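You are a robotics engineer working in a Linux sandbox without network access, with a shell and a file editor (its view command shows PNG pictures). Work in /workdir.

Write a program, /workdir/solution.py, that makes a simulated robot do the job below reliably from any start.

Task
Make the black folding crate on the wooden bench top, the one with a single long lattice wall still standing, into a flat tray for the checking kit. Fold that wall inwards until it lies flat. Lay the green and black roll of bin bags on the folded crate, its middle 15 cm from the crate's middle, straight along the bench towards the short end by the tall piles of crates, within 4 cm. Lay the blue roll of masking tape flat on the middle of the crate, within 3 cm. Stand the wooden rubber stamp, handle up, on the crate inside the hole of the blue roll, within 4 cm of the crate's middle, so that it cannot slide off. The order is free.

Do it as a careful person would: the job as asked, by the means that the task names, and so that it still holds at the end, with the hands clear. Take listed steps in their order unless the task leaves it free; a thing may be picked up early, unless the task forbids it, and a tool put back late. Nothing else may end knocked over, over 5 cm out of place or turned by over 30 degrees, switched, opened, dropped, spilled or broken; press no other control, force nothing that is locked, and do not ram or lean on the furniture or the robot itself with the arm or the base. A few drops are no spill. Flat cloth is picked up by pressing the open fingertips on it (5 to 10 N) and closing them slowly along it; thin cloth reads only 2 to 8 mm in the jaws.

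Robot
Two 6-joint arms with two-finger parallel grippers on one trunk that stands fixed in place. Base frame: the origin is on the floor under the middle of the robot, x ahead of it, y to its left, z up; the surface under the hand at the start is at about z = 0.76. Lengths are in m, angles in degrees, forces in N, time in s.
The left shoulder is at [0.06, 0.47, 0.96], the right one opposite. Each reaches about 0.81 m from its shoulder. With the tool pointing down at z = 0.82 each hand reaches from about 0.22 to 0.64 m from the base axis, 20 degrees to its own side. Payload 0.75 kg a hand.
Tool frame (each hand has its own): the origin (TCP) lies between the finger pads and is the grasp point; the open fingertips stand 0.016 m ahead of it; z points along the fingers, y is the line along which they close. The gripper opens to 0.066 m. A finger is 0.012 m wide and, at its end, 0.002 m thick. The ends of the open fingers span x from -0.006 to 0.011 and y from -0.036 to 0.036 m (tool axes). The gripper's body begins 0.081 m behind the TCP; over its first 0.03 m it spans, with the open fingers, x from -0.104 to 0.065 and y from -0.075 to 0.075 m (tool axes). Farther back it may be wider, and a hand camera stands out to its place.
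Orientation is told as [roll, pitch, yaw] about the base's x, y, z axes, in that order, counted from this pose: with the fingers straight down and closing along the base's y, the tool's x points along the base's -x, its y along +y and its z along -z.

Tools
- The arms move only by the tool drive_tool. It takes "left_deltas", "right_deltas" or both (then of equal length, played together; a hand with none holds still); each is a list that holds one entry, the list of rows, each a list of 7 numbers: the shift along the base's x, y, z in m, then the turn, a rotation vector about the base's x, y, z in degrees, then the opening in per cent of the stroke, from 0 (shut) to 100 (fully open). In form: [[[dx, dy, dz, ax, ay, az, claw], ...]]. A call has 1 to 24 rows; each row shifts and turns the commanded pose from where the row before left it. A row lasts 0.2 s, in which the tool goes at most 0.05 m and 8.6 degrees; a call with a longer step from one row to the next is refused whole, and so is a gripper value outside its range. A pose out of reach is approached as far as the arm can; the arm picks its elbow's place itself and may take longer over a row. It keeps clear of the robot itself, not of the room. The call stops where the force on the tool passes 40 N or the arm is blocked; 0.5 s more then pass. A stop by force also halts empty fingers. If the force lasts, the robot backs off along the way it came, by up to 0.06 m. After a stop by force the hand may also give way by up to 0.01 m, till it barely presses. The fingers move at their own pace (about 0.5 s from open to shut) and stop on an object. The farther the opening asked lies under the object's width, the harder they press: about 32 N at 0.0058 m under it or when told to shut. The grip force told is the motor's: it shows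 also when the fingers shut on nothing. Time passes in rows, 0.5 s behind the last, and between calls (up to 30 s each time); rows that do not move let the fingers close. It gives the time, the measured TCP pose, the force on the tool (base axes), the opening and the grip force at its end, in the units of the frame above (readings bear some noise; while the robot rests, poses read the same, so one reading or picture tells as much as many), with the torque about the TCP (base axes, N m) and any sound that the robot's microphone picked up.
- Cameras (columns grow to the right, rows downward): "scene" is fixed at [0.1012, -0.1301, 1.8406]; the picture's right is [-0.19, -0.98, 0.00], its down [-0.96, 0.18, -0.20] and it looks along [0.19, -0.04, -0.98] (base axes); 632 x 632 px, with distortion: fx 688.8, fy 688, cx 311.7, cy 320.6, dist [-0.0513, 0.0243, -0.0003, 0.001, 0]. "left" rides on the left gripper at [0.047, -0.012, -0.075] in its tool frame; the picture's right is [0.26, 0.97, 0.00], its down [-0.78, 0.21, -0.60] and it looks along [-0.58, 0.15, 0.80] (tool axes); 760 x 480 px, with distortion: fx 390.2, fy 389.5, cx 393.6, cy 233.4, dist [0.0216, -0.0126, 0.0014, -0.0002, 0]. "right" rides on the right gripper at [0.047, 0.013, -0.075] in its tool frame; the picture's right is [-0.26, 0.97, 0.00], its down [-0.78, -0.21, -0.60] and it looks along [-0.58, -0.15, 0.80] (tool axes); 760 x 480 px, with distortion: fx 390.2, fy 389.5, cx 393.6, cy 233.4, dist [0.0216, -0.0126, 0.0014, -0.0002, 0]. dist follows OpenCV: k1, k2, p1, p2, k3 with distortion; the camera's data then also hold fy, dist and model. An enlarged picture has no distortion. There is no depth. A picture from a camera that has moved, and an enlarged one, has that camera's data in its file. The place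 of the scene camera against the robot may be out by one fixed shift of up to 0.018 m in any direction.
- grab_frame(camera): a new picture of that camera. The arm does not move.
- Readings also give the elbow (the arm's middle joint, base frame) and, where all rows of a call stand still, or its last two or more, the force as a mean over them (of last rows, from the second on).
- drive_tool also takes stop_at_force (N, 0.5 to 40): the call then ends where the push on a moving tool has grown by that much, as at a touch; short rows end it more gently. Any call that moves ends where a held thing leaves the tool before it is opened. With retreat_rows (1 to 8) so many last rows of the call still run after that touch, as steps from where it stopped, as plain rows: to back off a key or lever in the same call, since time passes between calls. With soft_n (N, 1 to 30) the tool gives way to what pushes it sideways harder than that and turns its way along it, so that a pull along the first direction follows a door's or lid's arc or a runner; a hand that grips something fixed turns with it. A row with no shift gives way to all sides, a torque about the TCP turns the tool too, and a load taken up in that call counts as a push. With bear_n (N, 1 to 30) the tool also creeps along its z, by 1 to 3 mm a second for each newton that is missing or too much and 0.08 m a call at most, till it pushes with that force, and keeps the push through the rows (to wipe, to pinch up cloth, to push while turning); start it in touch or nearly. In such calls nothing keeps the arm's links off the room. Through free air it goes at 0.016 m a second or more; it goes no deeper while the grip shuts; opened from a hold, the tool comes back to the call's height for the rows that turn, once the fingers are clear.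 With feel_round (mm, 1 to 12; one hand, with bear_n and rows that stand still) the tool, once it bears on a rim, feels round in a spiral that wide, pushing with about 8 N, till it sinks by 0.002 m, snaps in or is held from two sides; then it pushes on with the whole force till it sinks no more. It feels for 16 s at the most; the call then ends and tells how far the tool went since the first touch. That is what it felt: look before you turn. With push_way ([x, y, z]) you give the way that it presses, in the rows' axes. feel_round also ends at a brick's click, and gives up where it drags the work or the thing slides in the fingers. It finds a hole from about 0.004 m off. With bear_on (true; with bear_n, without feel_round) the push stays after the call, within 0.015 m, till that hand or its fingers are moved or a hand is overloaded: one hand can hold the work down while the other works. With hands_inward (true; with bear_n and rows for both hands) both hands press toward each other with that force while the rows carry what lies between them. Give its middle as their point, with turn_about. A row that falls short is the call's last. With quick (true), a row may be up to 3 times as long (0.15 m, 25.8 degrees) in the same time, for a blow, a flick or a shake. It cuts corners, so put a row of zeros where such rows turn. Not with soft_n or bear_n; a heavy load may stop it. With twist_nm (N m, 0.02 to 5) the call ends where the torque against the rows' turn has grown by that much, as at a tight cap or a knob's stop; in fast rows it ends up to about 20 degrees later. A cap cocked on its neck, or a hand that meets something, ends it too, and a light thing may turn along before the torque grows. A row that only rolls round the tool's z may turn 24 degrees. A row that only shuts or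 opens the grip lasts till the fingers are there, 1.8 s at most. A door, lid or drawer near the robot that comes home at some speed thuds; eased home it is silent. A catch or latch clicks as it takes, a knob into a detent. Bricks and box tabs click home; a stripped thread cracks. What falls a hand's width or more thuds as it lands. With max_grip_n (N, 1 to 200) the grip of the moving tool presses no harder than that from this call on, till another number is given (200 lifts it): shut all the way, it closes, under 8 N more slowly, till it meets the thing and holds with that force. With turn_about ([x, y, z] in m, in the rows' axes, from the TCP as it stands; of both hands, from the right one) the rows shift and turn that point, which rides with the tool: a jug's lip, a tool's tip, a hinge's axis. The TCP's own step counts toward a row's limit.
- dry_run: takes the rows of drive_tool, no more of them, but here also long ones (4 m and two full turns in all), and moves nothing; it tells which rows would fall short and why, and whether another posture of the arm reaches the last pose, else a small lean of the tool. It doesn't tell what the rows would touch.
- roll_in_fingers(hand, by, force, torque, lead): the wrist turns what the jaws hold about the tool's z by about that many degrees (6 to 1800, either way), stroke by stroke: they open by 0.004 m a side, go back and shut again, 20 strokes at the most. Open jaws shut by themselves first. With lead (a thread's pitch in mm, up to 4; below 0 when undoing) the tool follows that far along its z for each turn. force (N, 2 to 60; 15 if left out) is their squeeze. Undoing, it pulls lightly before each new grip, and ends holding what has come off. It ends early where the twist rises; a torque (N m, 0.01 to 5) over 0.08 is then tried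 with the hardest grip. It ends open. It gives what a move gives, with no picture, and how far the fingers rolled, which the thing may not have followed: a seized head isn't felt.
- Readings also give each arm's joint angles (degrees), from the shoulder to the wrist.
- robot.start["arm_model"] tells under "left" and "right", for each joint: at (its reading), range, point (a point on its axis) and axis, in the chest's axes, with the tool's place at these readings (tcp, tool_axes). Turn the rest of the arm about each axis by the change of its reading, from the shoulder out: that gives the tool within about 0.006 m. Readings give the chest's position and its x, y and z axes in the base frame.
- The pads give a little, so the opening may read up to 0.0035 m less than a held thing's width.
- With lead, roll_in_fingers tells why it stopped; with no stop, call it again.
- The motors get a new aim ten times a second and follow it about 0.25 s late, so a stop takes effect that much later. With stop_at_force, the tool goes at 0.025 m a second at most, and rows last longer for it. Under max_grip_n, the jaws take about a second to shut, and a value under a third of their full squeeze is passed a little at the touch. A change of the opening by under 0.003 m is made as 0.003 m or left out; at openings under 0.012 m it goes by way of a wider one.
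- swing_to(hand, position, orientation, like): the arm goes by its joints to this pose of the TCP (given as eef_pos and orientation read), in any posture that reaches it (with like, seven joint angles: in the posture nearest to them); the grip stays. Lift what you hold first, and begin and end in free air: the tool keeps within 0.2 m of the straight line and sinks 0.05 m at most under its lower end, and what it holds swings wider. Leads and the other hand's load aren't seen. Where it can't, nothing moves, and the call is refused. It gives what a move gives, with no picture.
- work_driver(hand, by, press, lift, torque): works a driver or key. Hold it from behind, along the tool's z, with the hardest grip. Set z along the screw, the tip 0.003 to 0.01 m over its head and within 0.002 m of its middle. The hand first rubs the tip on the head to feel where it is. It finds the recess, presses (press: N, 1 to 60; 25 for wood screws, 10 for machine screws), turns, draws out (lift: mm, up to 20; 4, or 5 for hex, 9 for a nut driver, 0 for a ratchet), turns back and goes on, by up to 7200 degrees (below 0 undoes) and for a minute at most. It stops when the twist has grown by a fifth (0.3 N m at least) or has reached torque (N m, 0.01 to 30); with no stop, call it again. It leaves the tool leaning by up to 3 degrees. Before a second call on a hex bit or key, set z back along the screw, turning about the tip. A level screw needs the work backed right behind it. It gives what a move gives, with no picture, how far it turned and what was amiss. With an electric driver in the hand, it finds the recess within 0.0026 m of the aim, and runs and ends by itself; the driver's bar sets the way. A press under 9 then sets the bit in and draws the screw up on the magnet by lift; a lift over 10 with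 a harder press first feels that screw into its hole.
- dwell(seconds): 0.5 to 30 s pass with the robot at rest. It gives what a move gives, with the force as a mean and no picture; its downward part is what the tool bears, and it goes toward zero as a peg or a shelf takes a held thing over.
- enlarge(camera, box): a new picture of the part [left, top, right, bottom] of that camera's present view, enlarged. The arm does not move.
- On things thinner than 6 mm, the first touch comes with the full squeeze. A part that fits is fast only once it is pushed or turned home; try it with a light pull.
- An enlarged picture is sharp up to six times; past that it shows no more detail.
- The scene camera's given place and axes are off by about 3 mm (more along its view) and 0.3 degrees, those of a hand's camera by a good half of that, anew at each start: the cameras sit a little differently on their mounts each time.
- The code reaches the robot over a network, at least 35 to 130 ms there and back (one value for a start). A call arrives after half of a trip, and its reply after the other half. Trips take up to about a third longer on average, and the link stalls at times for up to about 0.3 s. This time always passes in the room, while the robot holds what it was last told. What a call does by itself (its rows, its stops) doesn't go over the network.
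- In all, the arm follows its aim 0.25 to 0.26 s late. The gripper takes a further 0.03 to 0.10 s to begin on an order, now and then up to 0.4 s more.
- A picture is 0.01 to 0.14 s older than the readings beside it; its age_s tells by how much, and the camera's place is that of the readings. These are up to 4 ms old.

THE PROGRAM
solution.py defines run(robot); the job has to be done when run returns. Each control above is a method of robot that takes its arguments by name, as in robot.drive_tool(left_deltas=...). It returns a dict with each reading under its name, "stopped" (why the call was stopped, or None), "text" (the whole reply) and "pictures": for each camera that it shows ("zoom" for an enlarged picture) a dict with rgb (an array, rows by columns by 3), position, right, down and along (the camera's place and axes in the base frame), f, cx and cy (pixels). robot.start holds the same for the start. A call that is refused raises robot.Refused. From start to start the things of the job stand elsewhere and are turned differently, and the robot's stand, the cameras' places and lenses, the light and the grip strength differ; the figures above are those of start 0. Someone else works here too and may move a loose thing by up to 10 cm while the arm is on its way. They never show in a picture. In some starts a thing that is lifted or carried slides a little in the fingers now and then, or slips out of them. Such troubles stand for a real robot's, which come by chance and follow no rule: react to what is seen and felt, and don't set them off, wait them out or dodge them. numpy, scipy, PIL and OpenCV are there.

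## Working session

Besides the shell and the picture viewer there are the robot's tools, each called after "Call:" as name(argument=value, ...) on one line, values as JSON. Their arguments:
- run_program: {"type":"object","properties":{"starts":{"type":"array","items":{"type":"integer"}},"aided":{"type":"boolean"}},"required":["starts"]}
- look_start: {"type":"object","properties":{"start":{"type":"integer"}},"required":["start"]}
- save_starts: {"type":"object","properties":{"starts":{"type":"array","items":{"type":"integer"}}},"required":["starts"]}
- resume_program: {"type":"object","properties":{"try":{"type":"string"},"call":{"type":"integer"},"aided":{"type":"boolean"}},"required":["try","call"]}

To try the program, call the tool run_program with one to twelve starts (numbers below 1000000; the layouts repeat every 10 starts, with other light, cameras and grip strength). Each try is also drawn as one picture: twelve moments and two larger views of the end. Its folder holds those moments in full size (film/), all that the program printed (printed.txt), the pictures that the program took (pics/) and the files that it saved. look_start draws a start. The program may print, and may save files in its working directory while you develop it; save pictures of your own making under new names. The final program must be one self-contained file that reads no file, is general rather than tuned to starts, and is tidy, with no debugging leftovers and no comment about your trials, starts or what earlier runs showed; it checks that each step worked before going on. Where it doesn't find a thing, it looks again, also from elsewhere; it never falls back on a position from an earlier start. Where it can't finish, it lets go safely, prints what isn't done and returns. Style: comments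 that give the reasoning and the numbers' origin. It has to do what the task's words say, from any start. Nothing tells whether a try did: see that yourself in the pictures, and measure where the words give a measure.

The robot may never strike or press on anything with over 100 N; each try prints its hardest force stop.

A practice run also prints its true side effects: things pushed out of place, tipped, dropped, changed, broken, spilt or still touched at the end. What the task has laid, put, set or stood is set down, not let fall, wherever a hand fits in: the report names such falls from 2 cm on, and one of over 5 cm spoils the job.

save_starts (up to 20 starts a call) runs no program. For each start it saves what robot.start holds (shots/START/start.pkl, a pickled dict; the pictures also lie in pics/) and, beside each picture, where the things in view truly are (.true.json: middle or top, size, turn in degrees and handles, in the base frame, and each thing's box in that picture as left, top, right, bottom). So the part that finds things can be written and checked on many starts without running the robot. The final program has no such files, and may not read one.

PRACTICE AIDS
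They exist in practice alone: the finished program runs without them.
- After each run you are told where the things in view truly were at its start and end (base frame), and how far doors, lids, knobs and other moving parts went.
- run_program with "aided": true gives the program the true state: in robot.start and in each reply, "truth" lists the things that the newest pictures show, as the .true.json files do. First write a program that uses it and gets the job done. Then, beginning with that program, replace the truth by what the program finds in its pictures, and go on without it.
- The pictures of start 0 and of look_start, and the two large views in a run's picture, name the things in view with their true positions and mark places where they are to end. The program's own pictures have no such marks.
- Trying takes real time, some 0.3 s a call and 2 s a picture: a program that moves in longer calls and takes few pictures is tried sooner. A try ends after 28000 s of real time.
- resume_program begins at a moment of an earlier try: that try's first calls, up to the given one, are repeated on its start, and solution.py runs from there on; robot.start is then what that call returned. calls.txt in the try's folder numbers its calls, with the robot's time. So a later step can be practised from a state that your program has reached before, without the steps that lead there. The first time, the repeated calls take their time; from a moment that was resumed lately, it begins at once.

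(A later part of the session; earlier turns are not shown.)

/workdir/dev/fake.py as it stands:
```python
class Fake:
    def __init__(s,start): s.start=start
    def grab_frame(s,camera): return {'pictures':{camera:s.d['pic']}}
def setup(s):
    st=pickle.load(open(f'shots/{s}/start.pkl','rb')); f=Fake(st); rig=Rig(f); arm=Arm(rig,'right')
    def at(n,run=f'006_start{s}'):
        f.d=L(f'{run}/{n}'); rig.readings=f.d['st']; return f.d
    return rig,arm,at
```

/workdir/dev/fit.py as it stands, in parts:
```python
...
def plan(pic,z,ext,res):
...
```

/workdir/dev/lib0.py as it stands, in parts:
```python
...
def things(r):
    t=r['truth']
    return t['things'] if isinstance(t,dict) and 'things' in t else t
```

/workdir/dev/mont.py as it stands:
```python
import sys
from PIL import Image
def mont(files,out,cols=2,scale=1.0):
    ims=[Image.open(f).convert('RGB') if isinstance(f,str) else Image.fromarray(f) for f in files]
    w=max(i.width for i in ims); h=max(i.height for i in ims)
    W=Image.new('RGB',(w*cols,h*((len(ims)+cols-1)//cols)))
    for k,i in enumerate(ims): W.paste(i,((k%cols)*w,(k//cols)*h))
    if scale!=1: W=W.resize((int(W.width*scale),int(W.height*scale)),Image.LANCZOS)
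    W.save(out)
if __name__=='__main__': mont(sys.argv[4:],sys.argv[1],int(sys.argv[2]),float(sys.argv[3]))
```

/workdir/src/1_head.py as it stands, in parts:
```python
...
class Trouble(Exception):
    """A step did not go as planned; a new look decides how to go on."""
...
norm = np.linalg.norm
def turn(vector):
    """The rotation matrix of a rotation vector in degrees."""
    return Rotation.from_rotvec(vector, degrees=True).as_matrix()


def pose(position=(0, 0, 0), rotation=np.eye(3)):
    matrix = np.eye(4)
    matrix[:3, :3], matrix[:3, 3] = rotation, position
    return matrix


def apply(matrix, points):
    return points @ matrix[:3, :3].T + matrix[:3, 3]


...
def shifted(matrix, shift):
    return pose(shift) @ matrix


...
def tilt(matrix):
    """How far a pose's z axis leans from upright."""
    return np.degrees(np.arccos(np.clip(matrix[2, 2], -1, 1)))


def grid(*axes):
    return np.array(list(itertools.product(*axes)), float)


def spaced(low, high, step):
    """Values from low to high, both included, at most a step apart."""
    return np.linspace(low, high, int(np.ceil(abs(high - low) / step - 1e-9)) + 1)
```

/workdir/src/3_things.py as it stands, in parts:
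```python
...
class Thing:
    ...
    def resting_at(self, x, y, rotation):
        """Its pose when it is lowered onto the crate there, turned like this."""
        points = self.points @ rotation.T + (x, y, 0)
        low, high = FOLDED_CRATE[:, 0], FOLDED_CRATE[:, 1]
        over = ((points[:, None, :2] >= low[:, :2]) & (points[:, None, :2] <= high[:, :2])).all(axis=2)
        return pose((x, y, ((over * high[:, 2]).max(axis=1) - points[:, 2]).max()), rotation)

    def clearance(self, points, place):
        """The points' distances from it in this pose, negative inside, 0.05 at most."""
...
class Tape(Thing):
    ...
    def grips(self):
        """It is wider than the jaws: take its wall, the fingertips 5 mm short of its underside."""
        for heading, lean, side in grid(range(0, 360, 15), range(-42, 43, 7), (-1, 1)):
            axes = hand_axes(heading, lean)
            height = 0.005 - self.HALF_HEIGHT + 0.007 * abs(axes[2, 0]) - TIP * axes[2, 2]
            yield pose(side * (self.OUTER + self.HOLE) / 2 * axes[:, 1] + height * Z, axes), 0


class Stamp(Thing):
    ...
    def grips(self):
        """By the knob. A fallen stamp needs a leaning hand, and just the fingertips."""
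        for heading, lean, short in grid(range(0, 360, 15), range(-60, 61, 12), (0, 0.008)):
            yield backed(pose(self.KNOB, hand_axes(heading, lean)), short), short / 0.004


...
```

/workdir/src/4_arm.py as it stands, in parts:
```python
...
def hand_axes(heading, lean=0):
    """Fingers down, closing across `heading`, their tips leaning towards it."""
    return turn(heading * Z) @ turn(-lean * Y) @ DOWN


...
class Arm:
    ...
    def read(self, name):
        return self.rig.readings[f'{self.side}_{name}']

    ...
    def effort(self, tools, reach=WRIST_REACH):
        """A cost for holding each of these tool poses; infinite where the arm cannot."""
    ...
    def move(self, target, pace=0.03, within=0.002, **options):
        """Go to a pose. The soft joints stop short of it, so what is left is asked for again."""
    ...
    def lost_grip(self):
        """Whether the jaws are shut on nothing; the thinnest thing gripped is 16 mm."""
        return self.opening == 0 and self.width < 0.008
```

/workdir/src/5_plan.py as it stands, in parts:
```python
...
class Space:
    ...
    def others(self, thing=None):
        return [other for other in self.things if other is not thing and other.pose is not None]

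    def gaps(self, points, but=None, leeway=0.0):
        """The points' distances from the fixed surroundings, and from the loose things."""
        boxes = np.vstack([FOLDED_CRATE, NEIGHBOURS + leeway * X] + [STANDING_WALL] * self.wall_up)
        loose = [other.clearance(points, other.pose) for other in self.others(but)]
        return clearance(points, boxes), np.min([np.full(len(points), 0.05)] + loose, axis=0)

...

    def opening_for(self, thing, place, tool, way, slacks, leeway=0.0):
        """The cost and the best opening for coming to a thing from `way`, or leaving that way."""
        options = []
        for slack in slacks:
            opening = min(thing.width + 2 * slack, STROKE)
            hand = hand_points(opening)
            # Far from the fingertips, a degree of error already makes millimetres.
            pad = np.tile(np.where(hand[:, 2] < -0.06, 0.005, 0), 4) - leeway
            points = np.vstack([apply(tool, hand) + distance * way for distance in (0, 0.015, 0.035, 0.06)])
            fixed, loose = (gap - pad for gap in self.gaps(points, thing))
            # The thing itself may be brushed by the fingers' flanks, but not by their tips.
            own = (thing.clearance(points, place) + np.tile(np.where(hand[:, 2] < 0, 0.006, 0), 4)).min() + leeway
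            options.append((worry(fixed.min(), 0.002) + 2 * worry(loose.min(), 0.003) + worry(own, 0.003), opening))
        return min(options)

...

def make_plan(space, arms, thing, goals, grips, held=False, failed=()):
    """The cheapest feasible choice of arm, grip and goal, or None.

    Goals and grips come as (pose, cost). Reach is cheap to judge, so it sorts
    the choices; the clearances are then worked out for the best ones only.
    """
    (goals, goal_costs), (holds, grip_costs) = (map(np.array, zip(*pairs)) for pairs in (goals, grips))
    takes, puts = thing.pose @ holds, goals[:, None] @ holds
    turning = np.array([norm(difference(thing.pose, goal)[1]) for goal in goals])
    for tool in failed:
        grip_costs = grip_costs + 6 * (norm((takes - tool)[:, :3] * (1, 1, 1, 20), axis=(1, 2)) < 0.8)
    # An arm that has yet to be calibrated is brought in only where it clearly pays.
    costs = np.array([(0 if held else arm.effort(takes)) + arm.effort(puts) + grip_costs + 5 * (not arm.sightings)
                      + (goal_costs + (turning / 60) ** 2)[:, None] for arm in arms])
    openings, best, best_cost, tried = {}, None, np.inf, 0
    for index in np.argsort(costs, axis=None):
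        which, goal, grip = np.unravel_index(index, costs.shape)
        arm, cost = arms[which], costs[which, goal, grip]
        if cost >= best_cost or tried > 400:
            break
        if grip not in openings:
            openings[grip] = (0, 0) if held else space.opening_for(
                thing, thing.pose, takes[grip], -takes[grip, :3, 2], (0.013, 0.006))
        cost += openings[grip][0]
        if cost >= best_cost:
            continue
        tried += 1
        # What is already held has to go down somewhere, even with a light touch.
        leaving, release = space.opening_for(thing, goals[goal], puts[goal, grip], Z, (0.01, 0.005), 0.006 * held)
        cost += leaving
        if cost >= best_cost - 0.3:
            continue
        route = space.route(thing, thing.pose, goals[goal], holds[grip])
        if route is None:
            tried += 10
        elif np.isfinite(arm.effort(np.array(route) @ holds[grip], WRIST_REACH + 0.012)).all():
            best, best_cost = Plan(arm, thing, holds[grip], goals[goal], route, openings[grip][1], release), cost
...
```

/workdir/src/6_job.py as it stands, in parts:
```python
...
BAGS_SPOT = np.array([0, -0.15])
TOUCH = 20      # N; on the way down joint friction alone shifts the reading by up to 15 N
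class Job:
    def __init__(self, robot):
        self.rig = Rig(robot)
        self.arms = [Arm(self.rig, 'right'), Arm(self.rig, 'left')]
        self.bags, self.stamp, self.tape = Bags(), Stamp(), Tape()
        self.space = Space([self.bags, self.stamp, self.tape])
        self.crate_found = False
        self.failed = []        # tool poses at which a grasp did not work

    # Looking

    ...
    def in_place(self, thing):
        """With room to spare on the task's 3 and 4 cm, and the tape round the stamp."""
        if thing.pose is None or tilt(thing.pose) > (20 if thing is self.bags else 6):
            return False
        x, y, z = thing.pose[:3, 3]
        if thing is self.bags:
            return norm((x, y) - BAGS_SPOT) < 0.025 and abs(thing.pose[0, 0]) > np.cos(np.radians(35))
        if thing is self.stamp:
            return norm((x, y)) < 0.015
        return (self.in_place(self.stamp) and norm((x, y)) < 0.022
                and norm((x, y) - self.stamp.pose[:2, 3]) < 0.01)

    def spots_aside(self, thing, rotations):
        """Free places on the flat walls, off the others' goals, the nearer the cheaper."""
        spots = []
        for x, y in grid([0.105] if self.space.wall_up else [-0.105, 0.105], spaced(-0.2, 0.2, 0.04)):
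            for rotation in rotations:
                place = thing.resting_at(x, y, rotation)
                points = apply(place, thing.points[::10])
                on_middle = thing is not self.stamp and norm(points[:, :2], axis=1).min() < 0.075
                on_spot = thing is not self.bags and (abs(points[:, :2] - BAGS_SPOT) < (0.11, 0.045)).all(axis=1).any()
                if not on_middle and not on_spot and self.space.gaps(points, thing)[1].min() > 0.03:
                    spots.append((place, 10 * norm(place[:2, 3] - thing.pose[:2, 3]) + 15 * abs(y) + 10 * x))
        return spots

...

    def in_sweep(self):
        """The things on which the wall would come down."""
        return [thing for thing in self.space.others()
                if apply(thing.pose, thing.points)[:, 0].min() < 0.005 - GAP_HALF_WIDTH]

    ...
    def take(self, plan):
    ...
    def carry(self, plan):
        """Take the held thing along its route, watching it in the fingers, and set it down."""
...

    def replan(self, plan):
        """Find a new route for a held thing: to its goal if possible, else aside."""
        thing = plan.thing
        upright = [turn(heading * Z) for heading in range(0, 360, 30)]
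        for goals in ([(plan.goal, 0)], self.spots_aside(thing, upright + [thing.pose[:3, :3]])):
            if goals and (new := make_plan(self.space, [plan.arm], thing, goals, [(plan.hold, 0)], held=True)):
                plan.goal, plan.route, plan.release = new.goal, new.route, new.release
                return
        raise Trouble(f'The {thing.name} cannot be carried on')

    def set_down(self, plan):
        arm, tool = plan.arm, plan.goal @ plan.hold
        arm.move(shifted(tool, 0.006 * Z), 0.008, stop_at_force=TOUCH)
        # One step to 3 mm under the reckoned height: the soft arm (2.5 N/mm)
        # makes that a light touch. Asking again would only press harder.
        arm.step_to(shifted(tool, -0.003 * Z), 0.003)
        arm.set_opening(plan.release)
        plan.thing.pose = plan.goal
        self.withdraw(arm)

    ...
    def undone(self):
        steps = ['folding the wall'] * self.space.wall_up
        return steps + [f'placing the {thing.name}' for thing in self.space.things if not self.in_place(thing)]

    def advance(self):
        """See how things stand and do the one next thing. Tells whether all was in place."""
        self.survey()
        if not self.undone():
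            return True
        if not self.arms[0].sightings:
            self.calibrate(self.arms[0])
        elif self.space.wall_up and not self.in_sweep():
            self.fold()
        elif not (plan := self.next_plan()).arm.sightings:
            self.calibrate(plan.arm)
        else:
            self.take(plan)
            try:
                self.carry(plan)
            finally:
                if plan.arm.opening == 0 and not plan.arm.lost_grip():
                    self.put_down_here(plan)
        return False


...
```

```bash
cd /workdir; grep -A9 SABOTAGE runs/013_start11/log.txt | cut -c1-200; grep -c thud runs/013*/log.txt; grep -A40 SABOTAGE runs/013_start15/log.txt | grep -v "masking tape (10\|slots" | cut -c1-220 | head -44; grep "survey" runs/013_start15/log.txt | head -4 | cut -c1-100
```

```text
  SABOTAGE rubber stamp 0.04 0 0.1 (0, 0, 0)
  #96 back_off done
#99 t=151 survey cpu 3 crate (438 -161 755|-0 -0 -0) wall_up False moved [4. 1. 0.] -0.0
    roll of bin bags (13 -141 68|-0 0 -1) 0.00 true(14 -142 69|yaw 0 tilt 2) OK
    rubber stamp (41 1 81|0 0 -0) 0.00 true(41 1 81|yaw -91 tilt 0) 
    masking tape (104 150 55|0 0 -0) 0.00 true(104 150 54|yaw -90 tilt 0) 
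  plan cpu 0.1 rubber stamp ('right', 'take', '(41 1 100|5 -11 45)', 'd 0.488', 'goal', '(0 0 47|0 0 0)', 'put', '(0 0 66|5 -11 45)', 'open 58 52', ['(41 1 98|0 0 -0)', '(0 0 98|0 0 0)'])
    #102 rest (42 1 81|0 -1 -3) 0.02 true(41 1 81|yaw -91 tilt 0)
    #104 rest (41 1 81|0 -1 -5) 0.01 true(41 1 81|yaw -91 tilt 0)
    #106 rest (40 -0 80|1 -2 -4) 0.03 true(41 1 81|yaw -91 tilt 0)
runs/013_start11/log.txt:0
runs/013_start12/log.txt:0
runs/013_start15/log.txt:0
runs/013_start18/log.txt:0
  SABOTAGE roll of bin bags 0.03 -0.15 0.09 (0, 0, 50)
  #63 back_off done
#68 t=125 survey cpu 15 crate (369 -101 766|0 -0 -0) wall_up False moved [-5.  1.  0.] -0.0
    roll of bin bags (20 -143 65|-9 -15 55) 0.01 true(18 -145 66|yaw 57 tilt 16) 
    rubber stamp (120 0 81|-0 -0 0) 0.00 true(120 -1 81|yaw -90 tilt 0) 
  plan cpu 0.4 roll of bin bags ('right', 'take', '(20 -143 65|-14 -6 54)', 'd 0.393', 'goal', '(0 -150 68|0 0 0)', 'put', '(0 -150 68|0 10 0)', 'open 66 66', ['(20 -143 94|-9 -15 55)', '(0 -150 94|0 0 0)'])
    #70 rest (21 -146 65|-12 -12 55) 0.00 true(18 -145 66|yaw 57 tilt 16)
    #72 rest (23 -145 65|-11 -12 55) 0.00 true(18 -145 66|yaw 57 tilt 16)
    #75 rest (23 -146 65|-10 -14 55) 0.01 true(18 -145 66|yaw 57 tilt 16)
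  #80 take done
    #81 rest (21 -146 65|-9 -12 55) 0.00 true(17 -144 67|yaw 57 tilt 14)
    #81 hand (20 -147 66|-9 -12 55) 0.00 true(17 -144 67|yaw 57 tilt 14)
    #84 hand (19 -145 97|-9 -15 55) 0.00 true(17 -140 98|yaw 57 tilt 17)
    #87 hand (-3 -149 97|-0 -0 -0) 0.00 true(-5 -150 96|yaw 0 tilt 1)
  #91 set_down done
#93 t=165 survey cpu 3 crate (369 -101 766|0 -0 -0) wall_up False moved [-5.  1.  0.] -0.0
    roll of bin bags (-3 -146 68|0 -0 0) 0.00 true(-5 -147 69|yaw 0 tilt 1) OK
    rubber stamp (120 0 81|-0 -0 1) 0.00 true(120 -1 81|yaw -90 tilt 0) 
  plan cpu 0.4 rubber stamp ('right', 'take', '(120 0 100|10 -23 45)', 'd 0.490', 'goal', '(0 0 47|0 0 0)', 'put', '(0 0 66|9 -23 44)', 'open 58 52', ['(120 0 99|-0 -0 1)', '(0 0 99|0 0 0)'])
    #96 rest (122 -3 81|0 0 -4) 0.04 true(120 -1 81|yaw -90 tilt 0)
    #98 rest (124 -1 81|0 0 -4) 0.04 true(120 -1 81|yaw -90 tilt 0)
    #100 rest (126 -0 81|0 0 -4) 0.03 true(120 -1 81|yaw -90 tilt 0)
  #101 take done
    #102 rest (125 1 81|0 0 -4) 0.03 true(119 1 81|yaw -90 tilt 1)
    #111 STOP stopped in row 4 (right hand): the force on the tool changed by as much as was asked; the commanded pose now lies on the row's line, as far along as the tool got []
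  #113 back_off done
#119 t=209 survey cpu 12 crate (369 -101 766|0 -0 -0) wall_up False moved [-5.  1.  0.] -0.0
    roll of bin bags (-4 -147 68|-0 -0 -0) 0.01 true(-5 -148 69|yaw 0 tilt 2) OK
    rubber stamp (114 1 59|-7 86 8) 0.02 true(115 1 58|yaw -80 tilt 89) 
  plan cpu 0.0 rubber stamp None
  plan cpu 0.1 rubber stamp None
  #119 TROUBLE in next_plan No thing can be taken where it lies
  #119 back_off done
#125 t=231 survey cpu 10 crate (369 -101 766|0 -0 -0) wall_up False moved [-5.  1.  0.] -0.0
    roll of bin bags (-4 -147 68|0 -0 -0) 0.01 true(-5 -148 69|yaw 0 tilt 2) OK
#4 t=7 survey cpu 3 crate (374 -102 766|-0 0 -0) wall_up True moved [0. 0. 0.] 90.0
#18 t=30 survey cpu 3 crate (374 -102 766|0 0 -0) wall_up True moved [0. 0. 0.] 90.0
#45 t=84 survey cpu 3 crate (369 -101 766|0 0 -0) wall_up False moved [-5.  1.  0.] -0.0
#68 t=125 survey cpu 15 crate (369 -101 766|0 -0 -0) wall_up False moved [-5.  1.  0.] -0.0
```

```bash
cd /workdir && python3 - <<'E'
p='src/6_job.py'; s=open(p).read()
def rep(a,b):
    global s
    assert s.count(a)==1,(s.count(a),a); s=s.replace(a,b)
rep('''        self.failed = []        # tool poses at which a grasp did not work
''','''        self.failed = []        # tool poses at which a grasp did not work
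        self.unlaid = set()     # things that left the hand without being set down
''')
rep('''        if thing.pose is None or tilt(thing.pose) >''','''        if thing.pose is None or thing in self.unlaid or tilt(thing.pose) >''')
rep('''            self.take(plan)
            try:
                self.carry(plan)
''','''            self.take(plan)
            # Should it slip and happen to fall into place, it is still laid once more.
            self.unlaid.add(plan.thing)
            try:
                self.carry(plan)
                self.unlaid.remove(plan.thing)
''')
rep('''        arm.move(shifted(tool, 0.006 * Z), 0.008, stop_at_force=TOUCH)
''','''        arm.move(shifted(tool, 0.006 * Z), 0.008, stop_at_force=TOUCH)
        if arm.lost_grip():
            raise Trouble(f'The {plan.thing.name} slipped out')
''')
old=s[s.index("    def spots_aside(self"):s.index("    def in_sweep(self):")]
rep(old,'''    def spots_aside(self, thing, rotation=np.eye(3)):
        """Free places on the flat walls, off the others' goals, the handier the cheaper."""
        spots = []
        sides = [0.105] if self.space.wall_up else [-0.105, 0.105]
        for x, y, heading in grid(sides, spaced(-0.2, 0.2, 0.04), range(0, 360, 30)):
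            place = thing.resting_at(x, y, turn(heading * Z) @ rotation)
            points = apply(place, thing.points[::10])
            on_middle = thing is not self.stamp and norm(points[:, :2], axis=1).min() < 0.075
            on_spot = thing is not self.bags and (abs(points[:, :2] - BAGS_SPOT) < (0.11, 0.045)).all(axis=1).any()
            if not on_middle and not on_spot and self.space.gaps(points, thing)[1].min() > 0.03:
                spots.append((place, 10 * norm(place[:2, 3] - thing.pose[:2, 3]) + 15 * abs(y) + 10 * x))
        return spots

    def spots_for_righting(self, stamp):
        """Places for a fallen stamp, still on its side, from which it can be stood up."""
        spots = self.spots_aside(stamp, turn(90 * Y)) + self.spots_aside(stamp, turn(-90 * Y))
        # The hand comes from above, halfway round to the handle's end, and leans as far when it stands.
        holds = np.array([pose(stamp.KNOB, hand_axes(heading, lean)) for heading, lean in grid((0, 180), (-48, 48))])
        arm, ends = self.arms[0], np.array([goal for goal, _ in self.goals(stamp)])
        standing = arm.effort(ends[:, None] @ holds).min(axis=0)
        return [(place, cost + (arm.effort(place @ holds, 0.55) + standing).min()) for place, cost in spots]

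    def next_plan(self):
        """Take a thing to its goal if one can go; else clear the way, or get a better hold."""
        waiting = [thing for thing in self.space.others() if not self.in_place(thing)]
        ready = [thing for thing in waiting if thing is not self.tape or self.in_place(self.stamp)]
        if self.space.wall_up:
            choices = [(thing, self.spots_aside) for thing in self.in_sweep()]
        else:
            # Too near to a waiting thing, or to its goal.
            crowding = [other for other in self.space.others() if any(
                other.clearance(apply(place, thing.points[::10]), other.pose).min() < 0.035
                for thing in ready if thing is not other for place in (thing.pose, self.goals(thing)[0][0]))
                and not (other is self.stamp and self.in_place(other))]
            choices = [(thing, self.goals) for thing in ready] + [(thing, self.spots_aside) for thing in crowding + ready]
            if self.stamp in ready and tilt(self.stamp.pose) > 30:
                choices.append((self.stamp, self.spots_for_righting))
        # Only when nothing is clear of everything may the fingers brush past something.
        for leeway, (thing, goals) in itertools.product((0, 0.005), choices):
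            if plan := make_plan(self.space, self.arms, thing, goals(thing), list(thing.grips()), leeway, self.failed):
                return plan
        self.unlaid.clear()
        raise Trouble('No thing can be taken where it lies')

''')
old=s[s.index("    def replan(self, plan):"):s.index("    def set_down(self, plan):")]
rep(old,'''    def replan(self, plan):
        """Find a new route for a held thing: to its goal if possible, else aside."""
        thing = plan.thing
        for goals in ([(plan.goal, 0)], self.spots_aside(thing), self.spots_aside(thing, thing.pose[:3, :3])):
            # It has to go down somewhere, even if the fingers then touch the crate lightly.
            if new := make_plan(self.space, [plan.arm], thing, goals, [(plan.hold, 0)], 0.006, held=True):
                plan.goal, plan.route, plan.release = new.goal, new.route, new.release
                return
        raise Trouble(f'The {thing.name} cannot be carried on')

''')
open(p,'w').write(s)
p='src/5_plan.py'; s=open(p).read()
rep("def make_plan(space, arms, thing, goals, grips, held=False, failed=()):","def make_plan(space, arms, thing, goals, grips, leeway, failed=(), held=False):")
rep('''    (goals, goal_costs), (holds''','''    if not goals:
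        return None
    (goals, goal_costs), (holds''')
rep("(0.013, 0.006))","(0.013, 0.006), leeway)")
rep('''        # What is already held has to go down somewhere, even with a light touch.
''','')
rep("0.006 * held)","leeway)")
rep("slacks, leeway=0.0):","slacks, leeway):")
open(p,'w').write(s)
p='src/3_things.py'; s=open(p).read()
rep('''        """By the knob. A fallen stamp needs a leaning hand, and just the fingertips."""
        for heading, lean, short in grid(range(0, 360, 15), range(-60, 61, 12), (0, 0.008)):''','''        """By the knob. A fallen stamp is taken from its side, and with just the fingertips."""
        for heading, lean, short in grid(range(0, 360, 15), range(-132, 133, 12), (0, 0.008)):''')
open(p,'w').write(s)
E
cat > dev/t8.py <<'E'
exec(open('dev/data.py').read()); exec(open('dev/fake.py').read())
from multiprocessing import Pool
def mm(T): return '(%s|%s)'%(' '.join('%.0f'%v for v in T[:3,3]*1000),' '.join('%.0f'%v for v in Rotation.from_matrix(T[:3,:3]).as_rotvec(degrees=True)))
CS=[(.432,-.145),(.424,-.164),(.393,-.181),(.44,-.152),(.44,-.139),(.385,-.1),(.397,-.167),(.426,-.127),(.429,-.148),(.439,-.153)]
ST=pickle.load(open('shots/4/start.pkl','rb'))
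def case(a):
    kind,seed=a; rng=np.random.default_rng(seed); u=rng.uniform
    j=Job(Fake(ST)); j.rig.crate=pose((*CS[seed%10],0.76)); j.space.wall_up=False; j.arms[0].sightings=[1]
    B,S,T=j.space.things; I=np.eye(3)
    for th,xy in ((B,(0.12,-0.181)),(S,(0.12,0)),(T,(0.105,0.15))): th.pose=th.resting_at(*xy,I)
    def done(*ths):
        for th in ths: th.pose=j.goals(th)[0][0]
    while 1:
        if kind=='moved':
            k=rng.integers(3); th=j.space.things[k]; done(*j.space.things[:k]); a_=u(0,6.28); r=u(.04,.1)
            x,y=np.array([(0.12,-0.181),(0.12,0),(0.105,0.15)][k])+r*np.array([np.cos(a_),np.sin(a_)]); p=th.resting_at(x,y,turn(u(-30,30)*Z))
            if apply(p,th.points)[:,0].max()>0.22 or abs(y)>0.27:
                for t,xy in ((B,(0.12,-0.181)),(S,(0.12,0))): t.pose=t.resting_at(*xy,I)
                continue
        elif kind=='lying':
            th=S; done(B); p=S.resting_at(rng.choice([1,1,-1])*u(.07,.15),u(-.06,.06),turn(u(0,360)*Z)@turn(89*Y))
        elif kind=='gaplying':
            th=S; done(B); p=S.resting_at(u(-.003,.003),u(-.04,.04),turn((rng.choice([90,-90])+u(-8,8))*Z)@turn(89*Y))
        elif kind=='gaplean':
            th=S; done(B); sg=rng.choice([1,-1]); an=u(25,66); R=turn(u(-10,10)*Z)@turn(sg*an*Y)
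            for x in np.arange(0.04,-0.02,-0.001):
                p=S.resting_at(sg*x,0,R); p[1,3]=u(-.02,.02)
                if apply(p,S.points)[:,2].min()<0.009: break
        elif kind=='tapetilt':
            th=T; done(B,S); sg=rng.choice([1,-1]); p=pose((sg*0.023,u(.068,.1)*rng.choice([1,1,-1]),0.052),turn(-sg*22*Y))
        elif kind=='tapeover':
            th=T; done(B); sg=rng.choice([1,-1]); S.pose=pose((sg*0.008,0,0.036),turn(sg*55*Y)); S.pose=S.resting_at(sg*0.005,0,turn(sg*55*Y)); p=T.resting_at(0,0,turn(-sg*19*Y)); p[2,3]=0.072
        elif kind=='rolled':
            th=B; p=B.resting_at(u(0,.1),u(-.18,-.13),turn(u(-20,20)*Z)@turn(rng.choice([52,-52])*X))
        elif kind=='bagsgap':
            th=B; p=B.resting_at(0,u(-.18,-.1),turn(u(85,95)*Z))
        if kind=='tapeover' or j.space.gaps(apply(p,th.points[::5]),th)[1].min()>0.003: break
    th.pose=p; out=[kind,str(seed),th.name[-5:],mm(p)]; t0=time.time(); n=0
    while j.undone() and n<8:
        try: p=j.next_plan()
        except Trouble: out.append('FAIL'); break
        p.thing.pose=p.goal; n+=1; p.arm.sightings=[1]; out.append(p.thing.name[-5:]+':'+p.arm.side[0]+mm(p.goal))
    return not j.undone(),n,time.time()-t0,' '.join(out)
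if __name__=='__main__':
    n=int(sys.argv[1])
    for kind in sys.argv[2:]:
        with Pool(2) as P: R=P.map(case,[(kind,s) for s in range(n)])
        print(kind,'solved',sum(r[0] for r in R),'/',n,'moves',[r[1] for r in R],'max cpu %.0f'%max(r[2] for r in R),flush=True)
        for r in [r for r in R if not r[0]][:4]: print('   ',r[3][:250])
E
OMP_NUM_THREADS=1 timeout 560 python3 dev/t8.py 12 lying gaplying gaplean tapetilt tapeover rolled bagsgap
```

```text
lying solved 12 / 12 moves [2, 3, 3, 3, 3, 2, 2, 3, 3, 3, 3, 3] max cpu 16
gaplying solved 11 / 12 moves [3, 3, 2, 2, 3, 3, 4, 4, 3, 2, 4, 8] max cpu 125
    gaplying 11 stamp (-2 -0 24|74 65 -75) stamp:r(-105 -40 58|91 52 -91) stamp:r(-105 -40 58|91 52 -91) stamp:r(-105 -40 58|91 52 -91) stamp:r(-105 -40 58|91 52 -91) stamp:r(-105 -40 58|91 52 -91) stamp:r(-105 -40 58|91 52 -91) stamp:r(-105 -40 58|91 52
gaplean solved 12 / 12 moves [2, 2, 2, 2, 2, 2, 2, 2, 2, 2, 2, 2] max cpu 7
tapetilt solved 12 / 12 moves [1, 1, 1, 1, 1, 1, 1, 1, 1, 1, 1, 1] max cpu 8
tapeover solved 12 / 12 moves [3, 3, 3, 3, 3, 3, 3, 3, 3, 3, 3, 3] max cpu 13
rolled solved 5 / 12 moves [2, 2, 3, 3, 2, 2, 3, 2, 3, 2, 2, 3] max cpu 29
    rolled 0  bags (64 -167 68|52 -8 -17) stamp:r(0 0 47|0 0 0)  tape:r(0 0 55|0 0 0) FAIL
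    rolled 1  bags (51 -132 68|-52 6 -13) stamp:r(0 0 47|0 0 0)  tape:r(0 0 55|0 0 -15) FAIL
    rolled 4  bags (94 -154 68|-52 -9 18) stamp:r(0 0 47|0 0 0)  tape:r(0 0 55|0 0 -30) FAIL
    rolled 5  bags (81 -140 68|-52 -0 1) stamp:r(0 0 47|0 0 0)  tape:r(0 0 55|0 0 -15) FAIL
```

```bash
cd /workdir && ls -la src dev && wc -l src/*.py && cat dev/build.sh
```

```text
dev:
total 136
drwxr-xr-x 2 agent agent 4096 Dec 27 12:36 .
drwxr-xr-x 9 agent agent 4096 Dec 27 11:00 ..
-rwxr-xr-x 1 agent agent  141 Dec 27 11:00 build.sh
-rw-r--r-- 1 agent agent 1221 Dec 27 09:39 calib.py
-rw-r--r-- 1 agent agent 1278 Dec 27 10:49 data.py
-rw-r--r-- 1 agent agent 1357 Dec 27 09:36 e1.py
-rw-r--r-- 1 agent agent 1415 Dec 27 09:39 e2.py
-rw-r--r-- 1 agent agent 1306 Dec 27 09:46 e3.py
-rw-r--r-- 1 agent agent 4305 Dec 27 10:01 e4.py
-rw-r--r-- 1 agent agent  850 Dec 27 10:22 e5.py
-rw-r--r-- 1 agent agent 1280 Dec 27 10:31 e6.py
-rw-r--r-- 1 agent agent  358 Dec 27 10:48 fake.py
-rw-r--r-- 1 agent agent 2183 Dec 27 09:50 fit.py
-rw-r--r-- 1 agent agent 3294 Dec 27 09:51 fit2.py
-rw-r--r-- 1 agent agent  884 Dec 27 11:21 h1.py
-rw-r--r-- 1 agent agent  864 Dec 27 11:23 h2.py
-rw-r--r-- 1 agent agent 5224 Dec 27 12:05 hook.py
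-rw-r--r-- 1 agent agent 2705 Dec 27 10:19 kin.py
-rw-r--r-- 1 agent agent 2484 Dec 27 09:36 lib0.py
-rw-r--r-- 1 agent agent  551 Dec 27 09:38 mont.py
-rw-r--r-- 1 agent agent  839 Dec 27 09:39 rect.py
-rw-r--r-- 1 agent agent  355 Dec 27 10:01 short.py
-rw-r--r-- 1 agent agent  605 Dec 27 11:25 sum.py
-rw-r--r-- 1 agent agent  628 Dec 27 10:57 t.py
-rw-r--r-- 1 agent agent  772 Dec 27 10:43 t1.py
-rw-r--r-- 1 agent agent  795 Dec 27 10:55 t2.py
-rw-r--r-- 1 agent agent  640 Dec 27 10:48 t3.py
-rw-r--r-- 1 agent agent 1307 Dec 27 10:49 t4.py
-rw-r--r-- 1 agent agent 1003 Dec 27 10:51 t5.py
-rw-r--r-- 1 agent agent  916 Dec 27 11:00 t6.py
-rw-r--r-- 1 agent agent 1324 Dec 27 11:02 t7.py
-rw-r--r-- 1 agent agent 3287 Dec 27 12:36 t8.py

src:
total 80
drwxr-xr-x 2 agent agent  4096 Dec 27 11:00 .
drwxr-xr-x 9 agent agent  4096 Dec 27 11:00 ..
-rw-r--r-- 1 agent agent  2526 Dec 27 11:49 1_head.py
-rw-r--r-- 1 agent agent  8070 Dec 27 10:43 2_crate.py
-rw-r--r-- 1 agent agent 16202 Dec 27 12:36 3_things.py
-rw-r--r-- 1 agent agent 10277 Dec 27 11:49 4_arm.py
-rw-r--r-- 1 agent agent  7722 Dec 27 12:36 5_plan.py
-rw-r--r-- 1 agent agent 23079 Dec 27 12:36 6_job.py
   82 src/1_head.py
  155 src/2_crate.py
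  308 src/3_things.py
  205 src/4_arm.py
  150 src/5_plan.py
  450 src/6_job.py
 1350 total
#!/bin/sh
cd /workdir; cat src/[0-9]_*.py > solution.py
[ "$1" = clean ] || cat dev/hook.py >> solution.py
python3 -m py_compile solution.py
```

```bash
cd /workdir && cat src/1_head.py src/2_crate.py
```

```text
"""Fold the crate's standing wall and lay the checking kit on the folded crate.

All planning is done in the crate's frame: origin on the bench under the
crate's middle, x across the bench away from the robot, y along the bench to
the robot's left, z up. Lengths are in m, angles in degrees, forces in N.

The slots in the crate's long walls serve as a ruler: they place the scene
camera against the crate, and they show how far each hand truly is from its
readings. The three things are found by fitting their shapes to their colours.
The program then looks, moves one thing and looks again until all is in place,
so a thing that was moved or has slipped is simply taken once more.
"""
import contextlib
import itertools

import cv2
import numpy as np
from scipy.optimize import least_squares
from scipy.spatial import cKDTree
from scipy.spatial.transform import Rotation


class Trouble(Exception):
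    """A step did not go as planned; a new look decides how to go on."""


# ---------------------------------------------------------------- geometry

X, Y, Z = np.eye(3)
inv = np.linalg.inv
norm = np.linalg.norm


def turn(vector):
    """The rotation matrix of a rotation vector in degrees."""
    return Rotation.from_rotvec(vector, degrees=True).as_matrix()


def pose(position=(0, 0, 0), rotation=np.eye(3)):
    matrix = np.eye(4)
    matrix[:3, :3], matrix[:3, 3] = rotation, position
    return matrix


def apply(matrix, points):
    return points @ matrix[:3, :3].T + matrix[:3, 3]


def about(pivot, rotation, shift=(0, 0, 0)):
    """The motion that turns about a point and then shifts."""
    return pose(pivot - rotation @ pivot + shift, rotation)


def shifted(matrix, shift):
    return pose(shift) @ matrix


def difference(start, end):
    """Shift and rotation vector that lead from one pose to another."""
    rotation = Rotation.from_matrix(end[:3, :3] @ start[:3, :3].T)
    return end[:3, 3] - start[:3, 3], rotation.as_rotvec(degrees=True)


def between(start, end, share):
    shift, rotation = difference(start, end)
    return about(start[:3, 3], turn(share * rotation), share * shift) @ start


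def tilt(matrix):
    """How far a pose's z axis leans from upright."""
    return np.degrees(np.arccos(np.clip(matrix[2, 2], -1, 1)))


def grid(*axes):
    return np.array(list(itertools.product(*axes)), float)


def spaced(low, high, step):
    """Values from low to high, both included, at most a step apart."""
    return np.linspace(low, high, int(np.ceil(abs(high - low) / step - 1e-9)) + 1)


# --------------------------------------------------------------- the crate

# The crate is a 0.6 x 0.4 m Euro crate; the finer sizes were measured on it.
# Its long walls do not meet when they lie flat: a gap runs between them, down
# to the crate's floor, and that is where the stamp comes to stand.
WALL_TOP = 0.042            # upper face of a long wall that lies flat
GAP_FLOOR = 0.008
GAP_HALF_WIDTH = 0.035
HINGE = np.array([-0.177, 0, 0.026])    # of the standing wall, the near one
WALL_LENGTH = 0.142         # from the hinge to the free edge
WALL_THICKNESS = 0.016
NOMINAL_CRATE = pose((0.42, -0.1, 0.76))    # middle of the search on the bench

# Solid boxes, each as its lowest and its highest corner.
FOLDED_CRATE = np.array([
    [(-1, -1, -0.1), (1, 1, 0)],                                # the bench
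    [(-0.2, -0.3, 0), (0.2, 0.3, GAP_FLOOR)],
    [(GAP_HALF_WIDTH, -0.3, 0), (0.2, 0.3, WALL_TOP)],          # long walls
    [(-0.2, -0.3, 0), (-GAP_HALF_WIDTH, 0.3, WALL_TOP)],
    [(-0.2, 0.115, 0), (0.2, 0.3, 0.026)],                      # end walls
    [(-0.2, -0.3, 0), (0.2, -0.115, 0.026)]])
STANDING_WALL = np.array([[(-0.2, -0.3, 0), (HINGE[0], 0.3, HINGE[2] + WALL_LENGTH)]])
# Crates of packaging stand right behind the far rim, higher on the left.
NEIGHBOURS = np.array([[(0.22, -1, 0), (1, 1, 0.2)], [(0.22, 0, 0), (1, 1, 0.32)]])

# Each long wall has four fields of 7 x 4 slots, 6 x 15 mm, in a recessed sheet.
SLOT_HEIGHT = 0.030
FAR_SLOTS = np.array([(0.1162 + 0.0211 * (row - 1.5), field + 0.011 * column, SLOT_HEIGHT)
                      for field in (-0.2193, -0.0731, 0.0731, 0.2193)
                      for column in range(-3, 4) for row in range(4)])
NEAR_SLOTS = FAR_SLOTS * (-1, 1, 1)


def clearance(points, boxes):
    """Each point's distance from the nearest box, negative inside."""
    beyond = np.maximum(boxes[:, 0] - points[:, None], points[:, None] - boxes[:, 1])
    return (norm(np.maximum(beyond, 0), axis=2) + np.minimum(beyond.max(axis=2), 0)).min(axis=1)


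class View:
    """A picture freed of distortion, with its camera's pose."""

    def __init__(self, picture):
        self.lens = np.array([[picture['f'], 0, picture['cx']],
                              [0, picture.get('fy', picture['f']), picture['cy']], [0, 0, 1]])
        self.rgb = np.ascontiguousarray(picture['rgb'], np.uint8)
        if picture.get('dist') is not None:
            self.rgb = cv2.undistort(self.rgb, self.lens, np.array(picture['dist'], float))
        axes = np.column_stack([picture[key] for key in ('right', 'down', 'along')])
        self.pose = pose(picture['position'], Rotation.from_matrix(axes).as_matrix())
        self.covered = np.zeros(self.rgb.shape[:2], np.uint8)   # by the robot itself

    def project(self, points):
        """Pixels of points, and their depths."""
        local = apply(inv(self.pose), points) @ self.lens.T
        return local[:, :2] / np.maximum(local[:, 2:], 0.005), local[:, 2]

    def rays(self, pixels):
        """Directions of pixels in the camera's own axes."""
        return np.column_stack([pixels, np.ones(len(pixels))]) @ inv(self.lens).T

    def lookup(self, image, pixels, outside):
        """An image's values at pixels, with a stand-in beyond its border."""
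        column, row = np.round(pixels).astype(int).T
        inside = (column >= 0) & (column < image.shape[1]) & (row >= 0) & (row < image.shape[0])
        values = np.full((len(pixels),) + image.shape[2:], outside, image.dtype)
        values[inside] = image[row[inside], column[inside]]
        return values

    def cover(self, points):
        """Note that a convex part of the robot hides what lies behind it."""
        hull = cv2.convexHull(self.project(points)[0].astype(np.int32))
        cv2.fillConvexPoly(self.covered, hull, 1)


def on_plane(camera, rays, height):
    """Where a camera's rays meet a level plane."""
    rays = rays @ camera[:3, :3].T
    return camera[:3, 3] + rays * ((height - camera[2, 3]) / rays[:, 2:])


def find_slots(view, margin):
    """Rays to slot-shaped dark spots on and around the crate, and their weights."""
    corner = np.array([-0.2 - margin, -0.3 - margin, SLOT_HEIGHT])
    size = tuple(int(-2000 * value) for value in corner[1::-1])
    # A plan view at 1 mm a pixel, rows along x: there all slots look alike.
    to_picture = view.lens @ inv(view.pose)[:3] @ np.column_stack(
        [(0, 0.001, 0, 0), (0.001, 0, 0, 0), (*corner, 1)])
    flags = cv2.INTER_LINEAR | cv2.WARP_INVERSE_MAP
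    # Logarithms make the contrast the same in light and in shadow.
    plan = cv2.warpPerspective(np.log(view.rgb.mean(axis=2, dtype=np.float32) + 8),
                               to_picture, size, flags=flags)
    seen = cv2.warpPerspective(1 - view.covered, to_picture, size, flags=flags)
    slot, end = cv2.blur(plan, (3, 11)), cv2.blur(plan, (5, 3))
    # A slot is darker than all four bars round it, half a pitch away.
    bars = [(np.roll(image, step, axis) + np.roll(image, step + 1, axis)) / 2
            for image, axis, steps in ((slot, 1, (5, -6)), (end, 0, (10, -11))) for step in steps]
    contrast = cv2.GaussianBlur(np.min(bars, axis=0) - slot, (0, 0), 1)
    contrast *= cv2.erode(seen, np.ones((23, 13), np.uint8))
    peak = (contrast == cv2.dilate(contrast, np.ones((15, 7), np.uint8))) & (contrast > 0.1)
    spots = corner + 0.001 * np.column_stack([*np.nonzero(peak), np.zeros(peak.sum())])
    rays = apply(inv(view.pose), spots)
    best = [k for k in np.argsort(-contrast[peak]) if rays[k, 2] > 0][:300]
    return rays[best], np.minimum(contrast[peak][best] / 0.4, 1)


def register(view, slots, pivot, reach, lifts, yaws, leans=(0,)):
    """Correct a view's pose so that the slots in it fall on the crate's slots.

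    The camera may be out by `reach` sideways, and by the given lifts and
    turns about `pivot`. Gives the rays that matched and their slots.
    """
    rays, weights = find_slots(view, reach)
    if len(rays) < 10:
        return rays[:0], slots[:0]
    # The lattice repeats itself, so a local fit could lock on one slot off.
    # Instead every spot votes for the shifts that would put it on some slot.
    cell = 0.0015
    half = int(reach / cell) + 2
    pair_weights = np.repeat(weights, len(slots))
    guesses = []
    for *rotation, lift in itertools.product(leans, leans, yaws, lifts):
        spots = on_plane(about(pivot, turn(rotation), lift * Z) @ view.pose, rays, SLOT_HEIGHT)
        row, column = (np.clip((slots[:, k] - spots[:, k, None]).ravel() / cell + half + 0.5,
                               0, 2 * half).astype(int) for k in (0, 1))
        votes = np.bincount(row * (2 * half + 1) + column, pair_weights, (2 * half + 1) ** 2)
        votes = votes.reshape(2 * half + 1, -1)[1:-1, 1:-1].astype(np.float32)
        _, count, _, (column, row) = cv2.minMaxLoc(cv2.GaussianBlur(votes, (3, 5), 1, sigmaY=1.4))
        guesses.append((count, (row + 1 - half) * cell, (column + 1 - half) * cell, lift, *rotation))

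    def camera(change):
        return about(pivot, turn(change[3:]), change[:3]) @ view.pose

    def spots_at(change):
        return on_plane(camera(change), rays, SLOT_HEIGHT)

    # What is not searched for is held nearly fixed.
    spread = np.array([reach, reach, max(lifts), max(leans), max(leans), max(yaws)]) + 1e-5
    tree = cKDTree(slots)
    results = []
    for _, *change in sorted(guesses, reverse=True)[:10]:
        for _ in range(3):
            distance, nearest = tree.query(spots_at(change))
            near = distance < 0.004
            change = least_squares(
                lambda x: np.append((spots_at(x) - slots[nearest])[near] / 0.001, x / spread),
                change, loss='soft_l1', x_scale=spread).x
        distance, nearest = tree.query(spots_at(change))
        near = distance < 0.0025
        score = weights @ np.exp(-(distance / 0.002) ** 2)
        results.append((score, camera(change), rays[near], slots[nearest[near]]))
    _, view.pose, rays, slots = max(results, key=lambda result: result[0])
    return rays, slots
```

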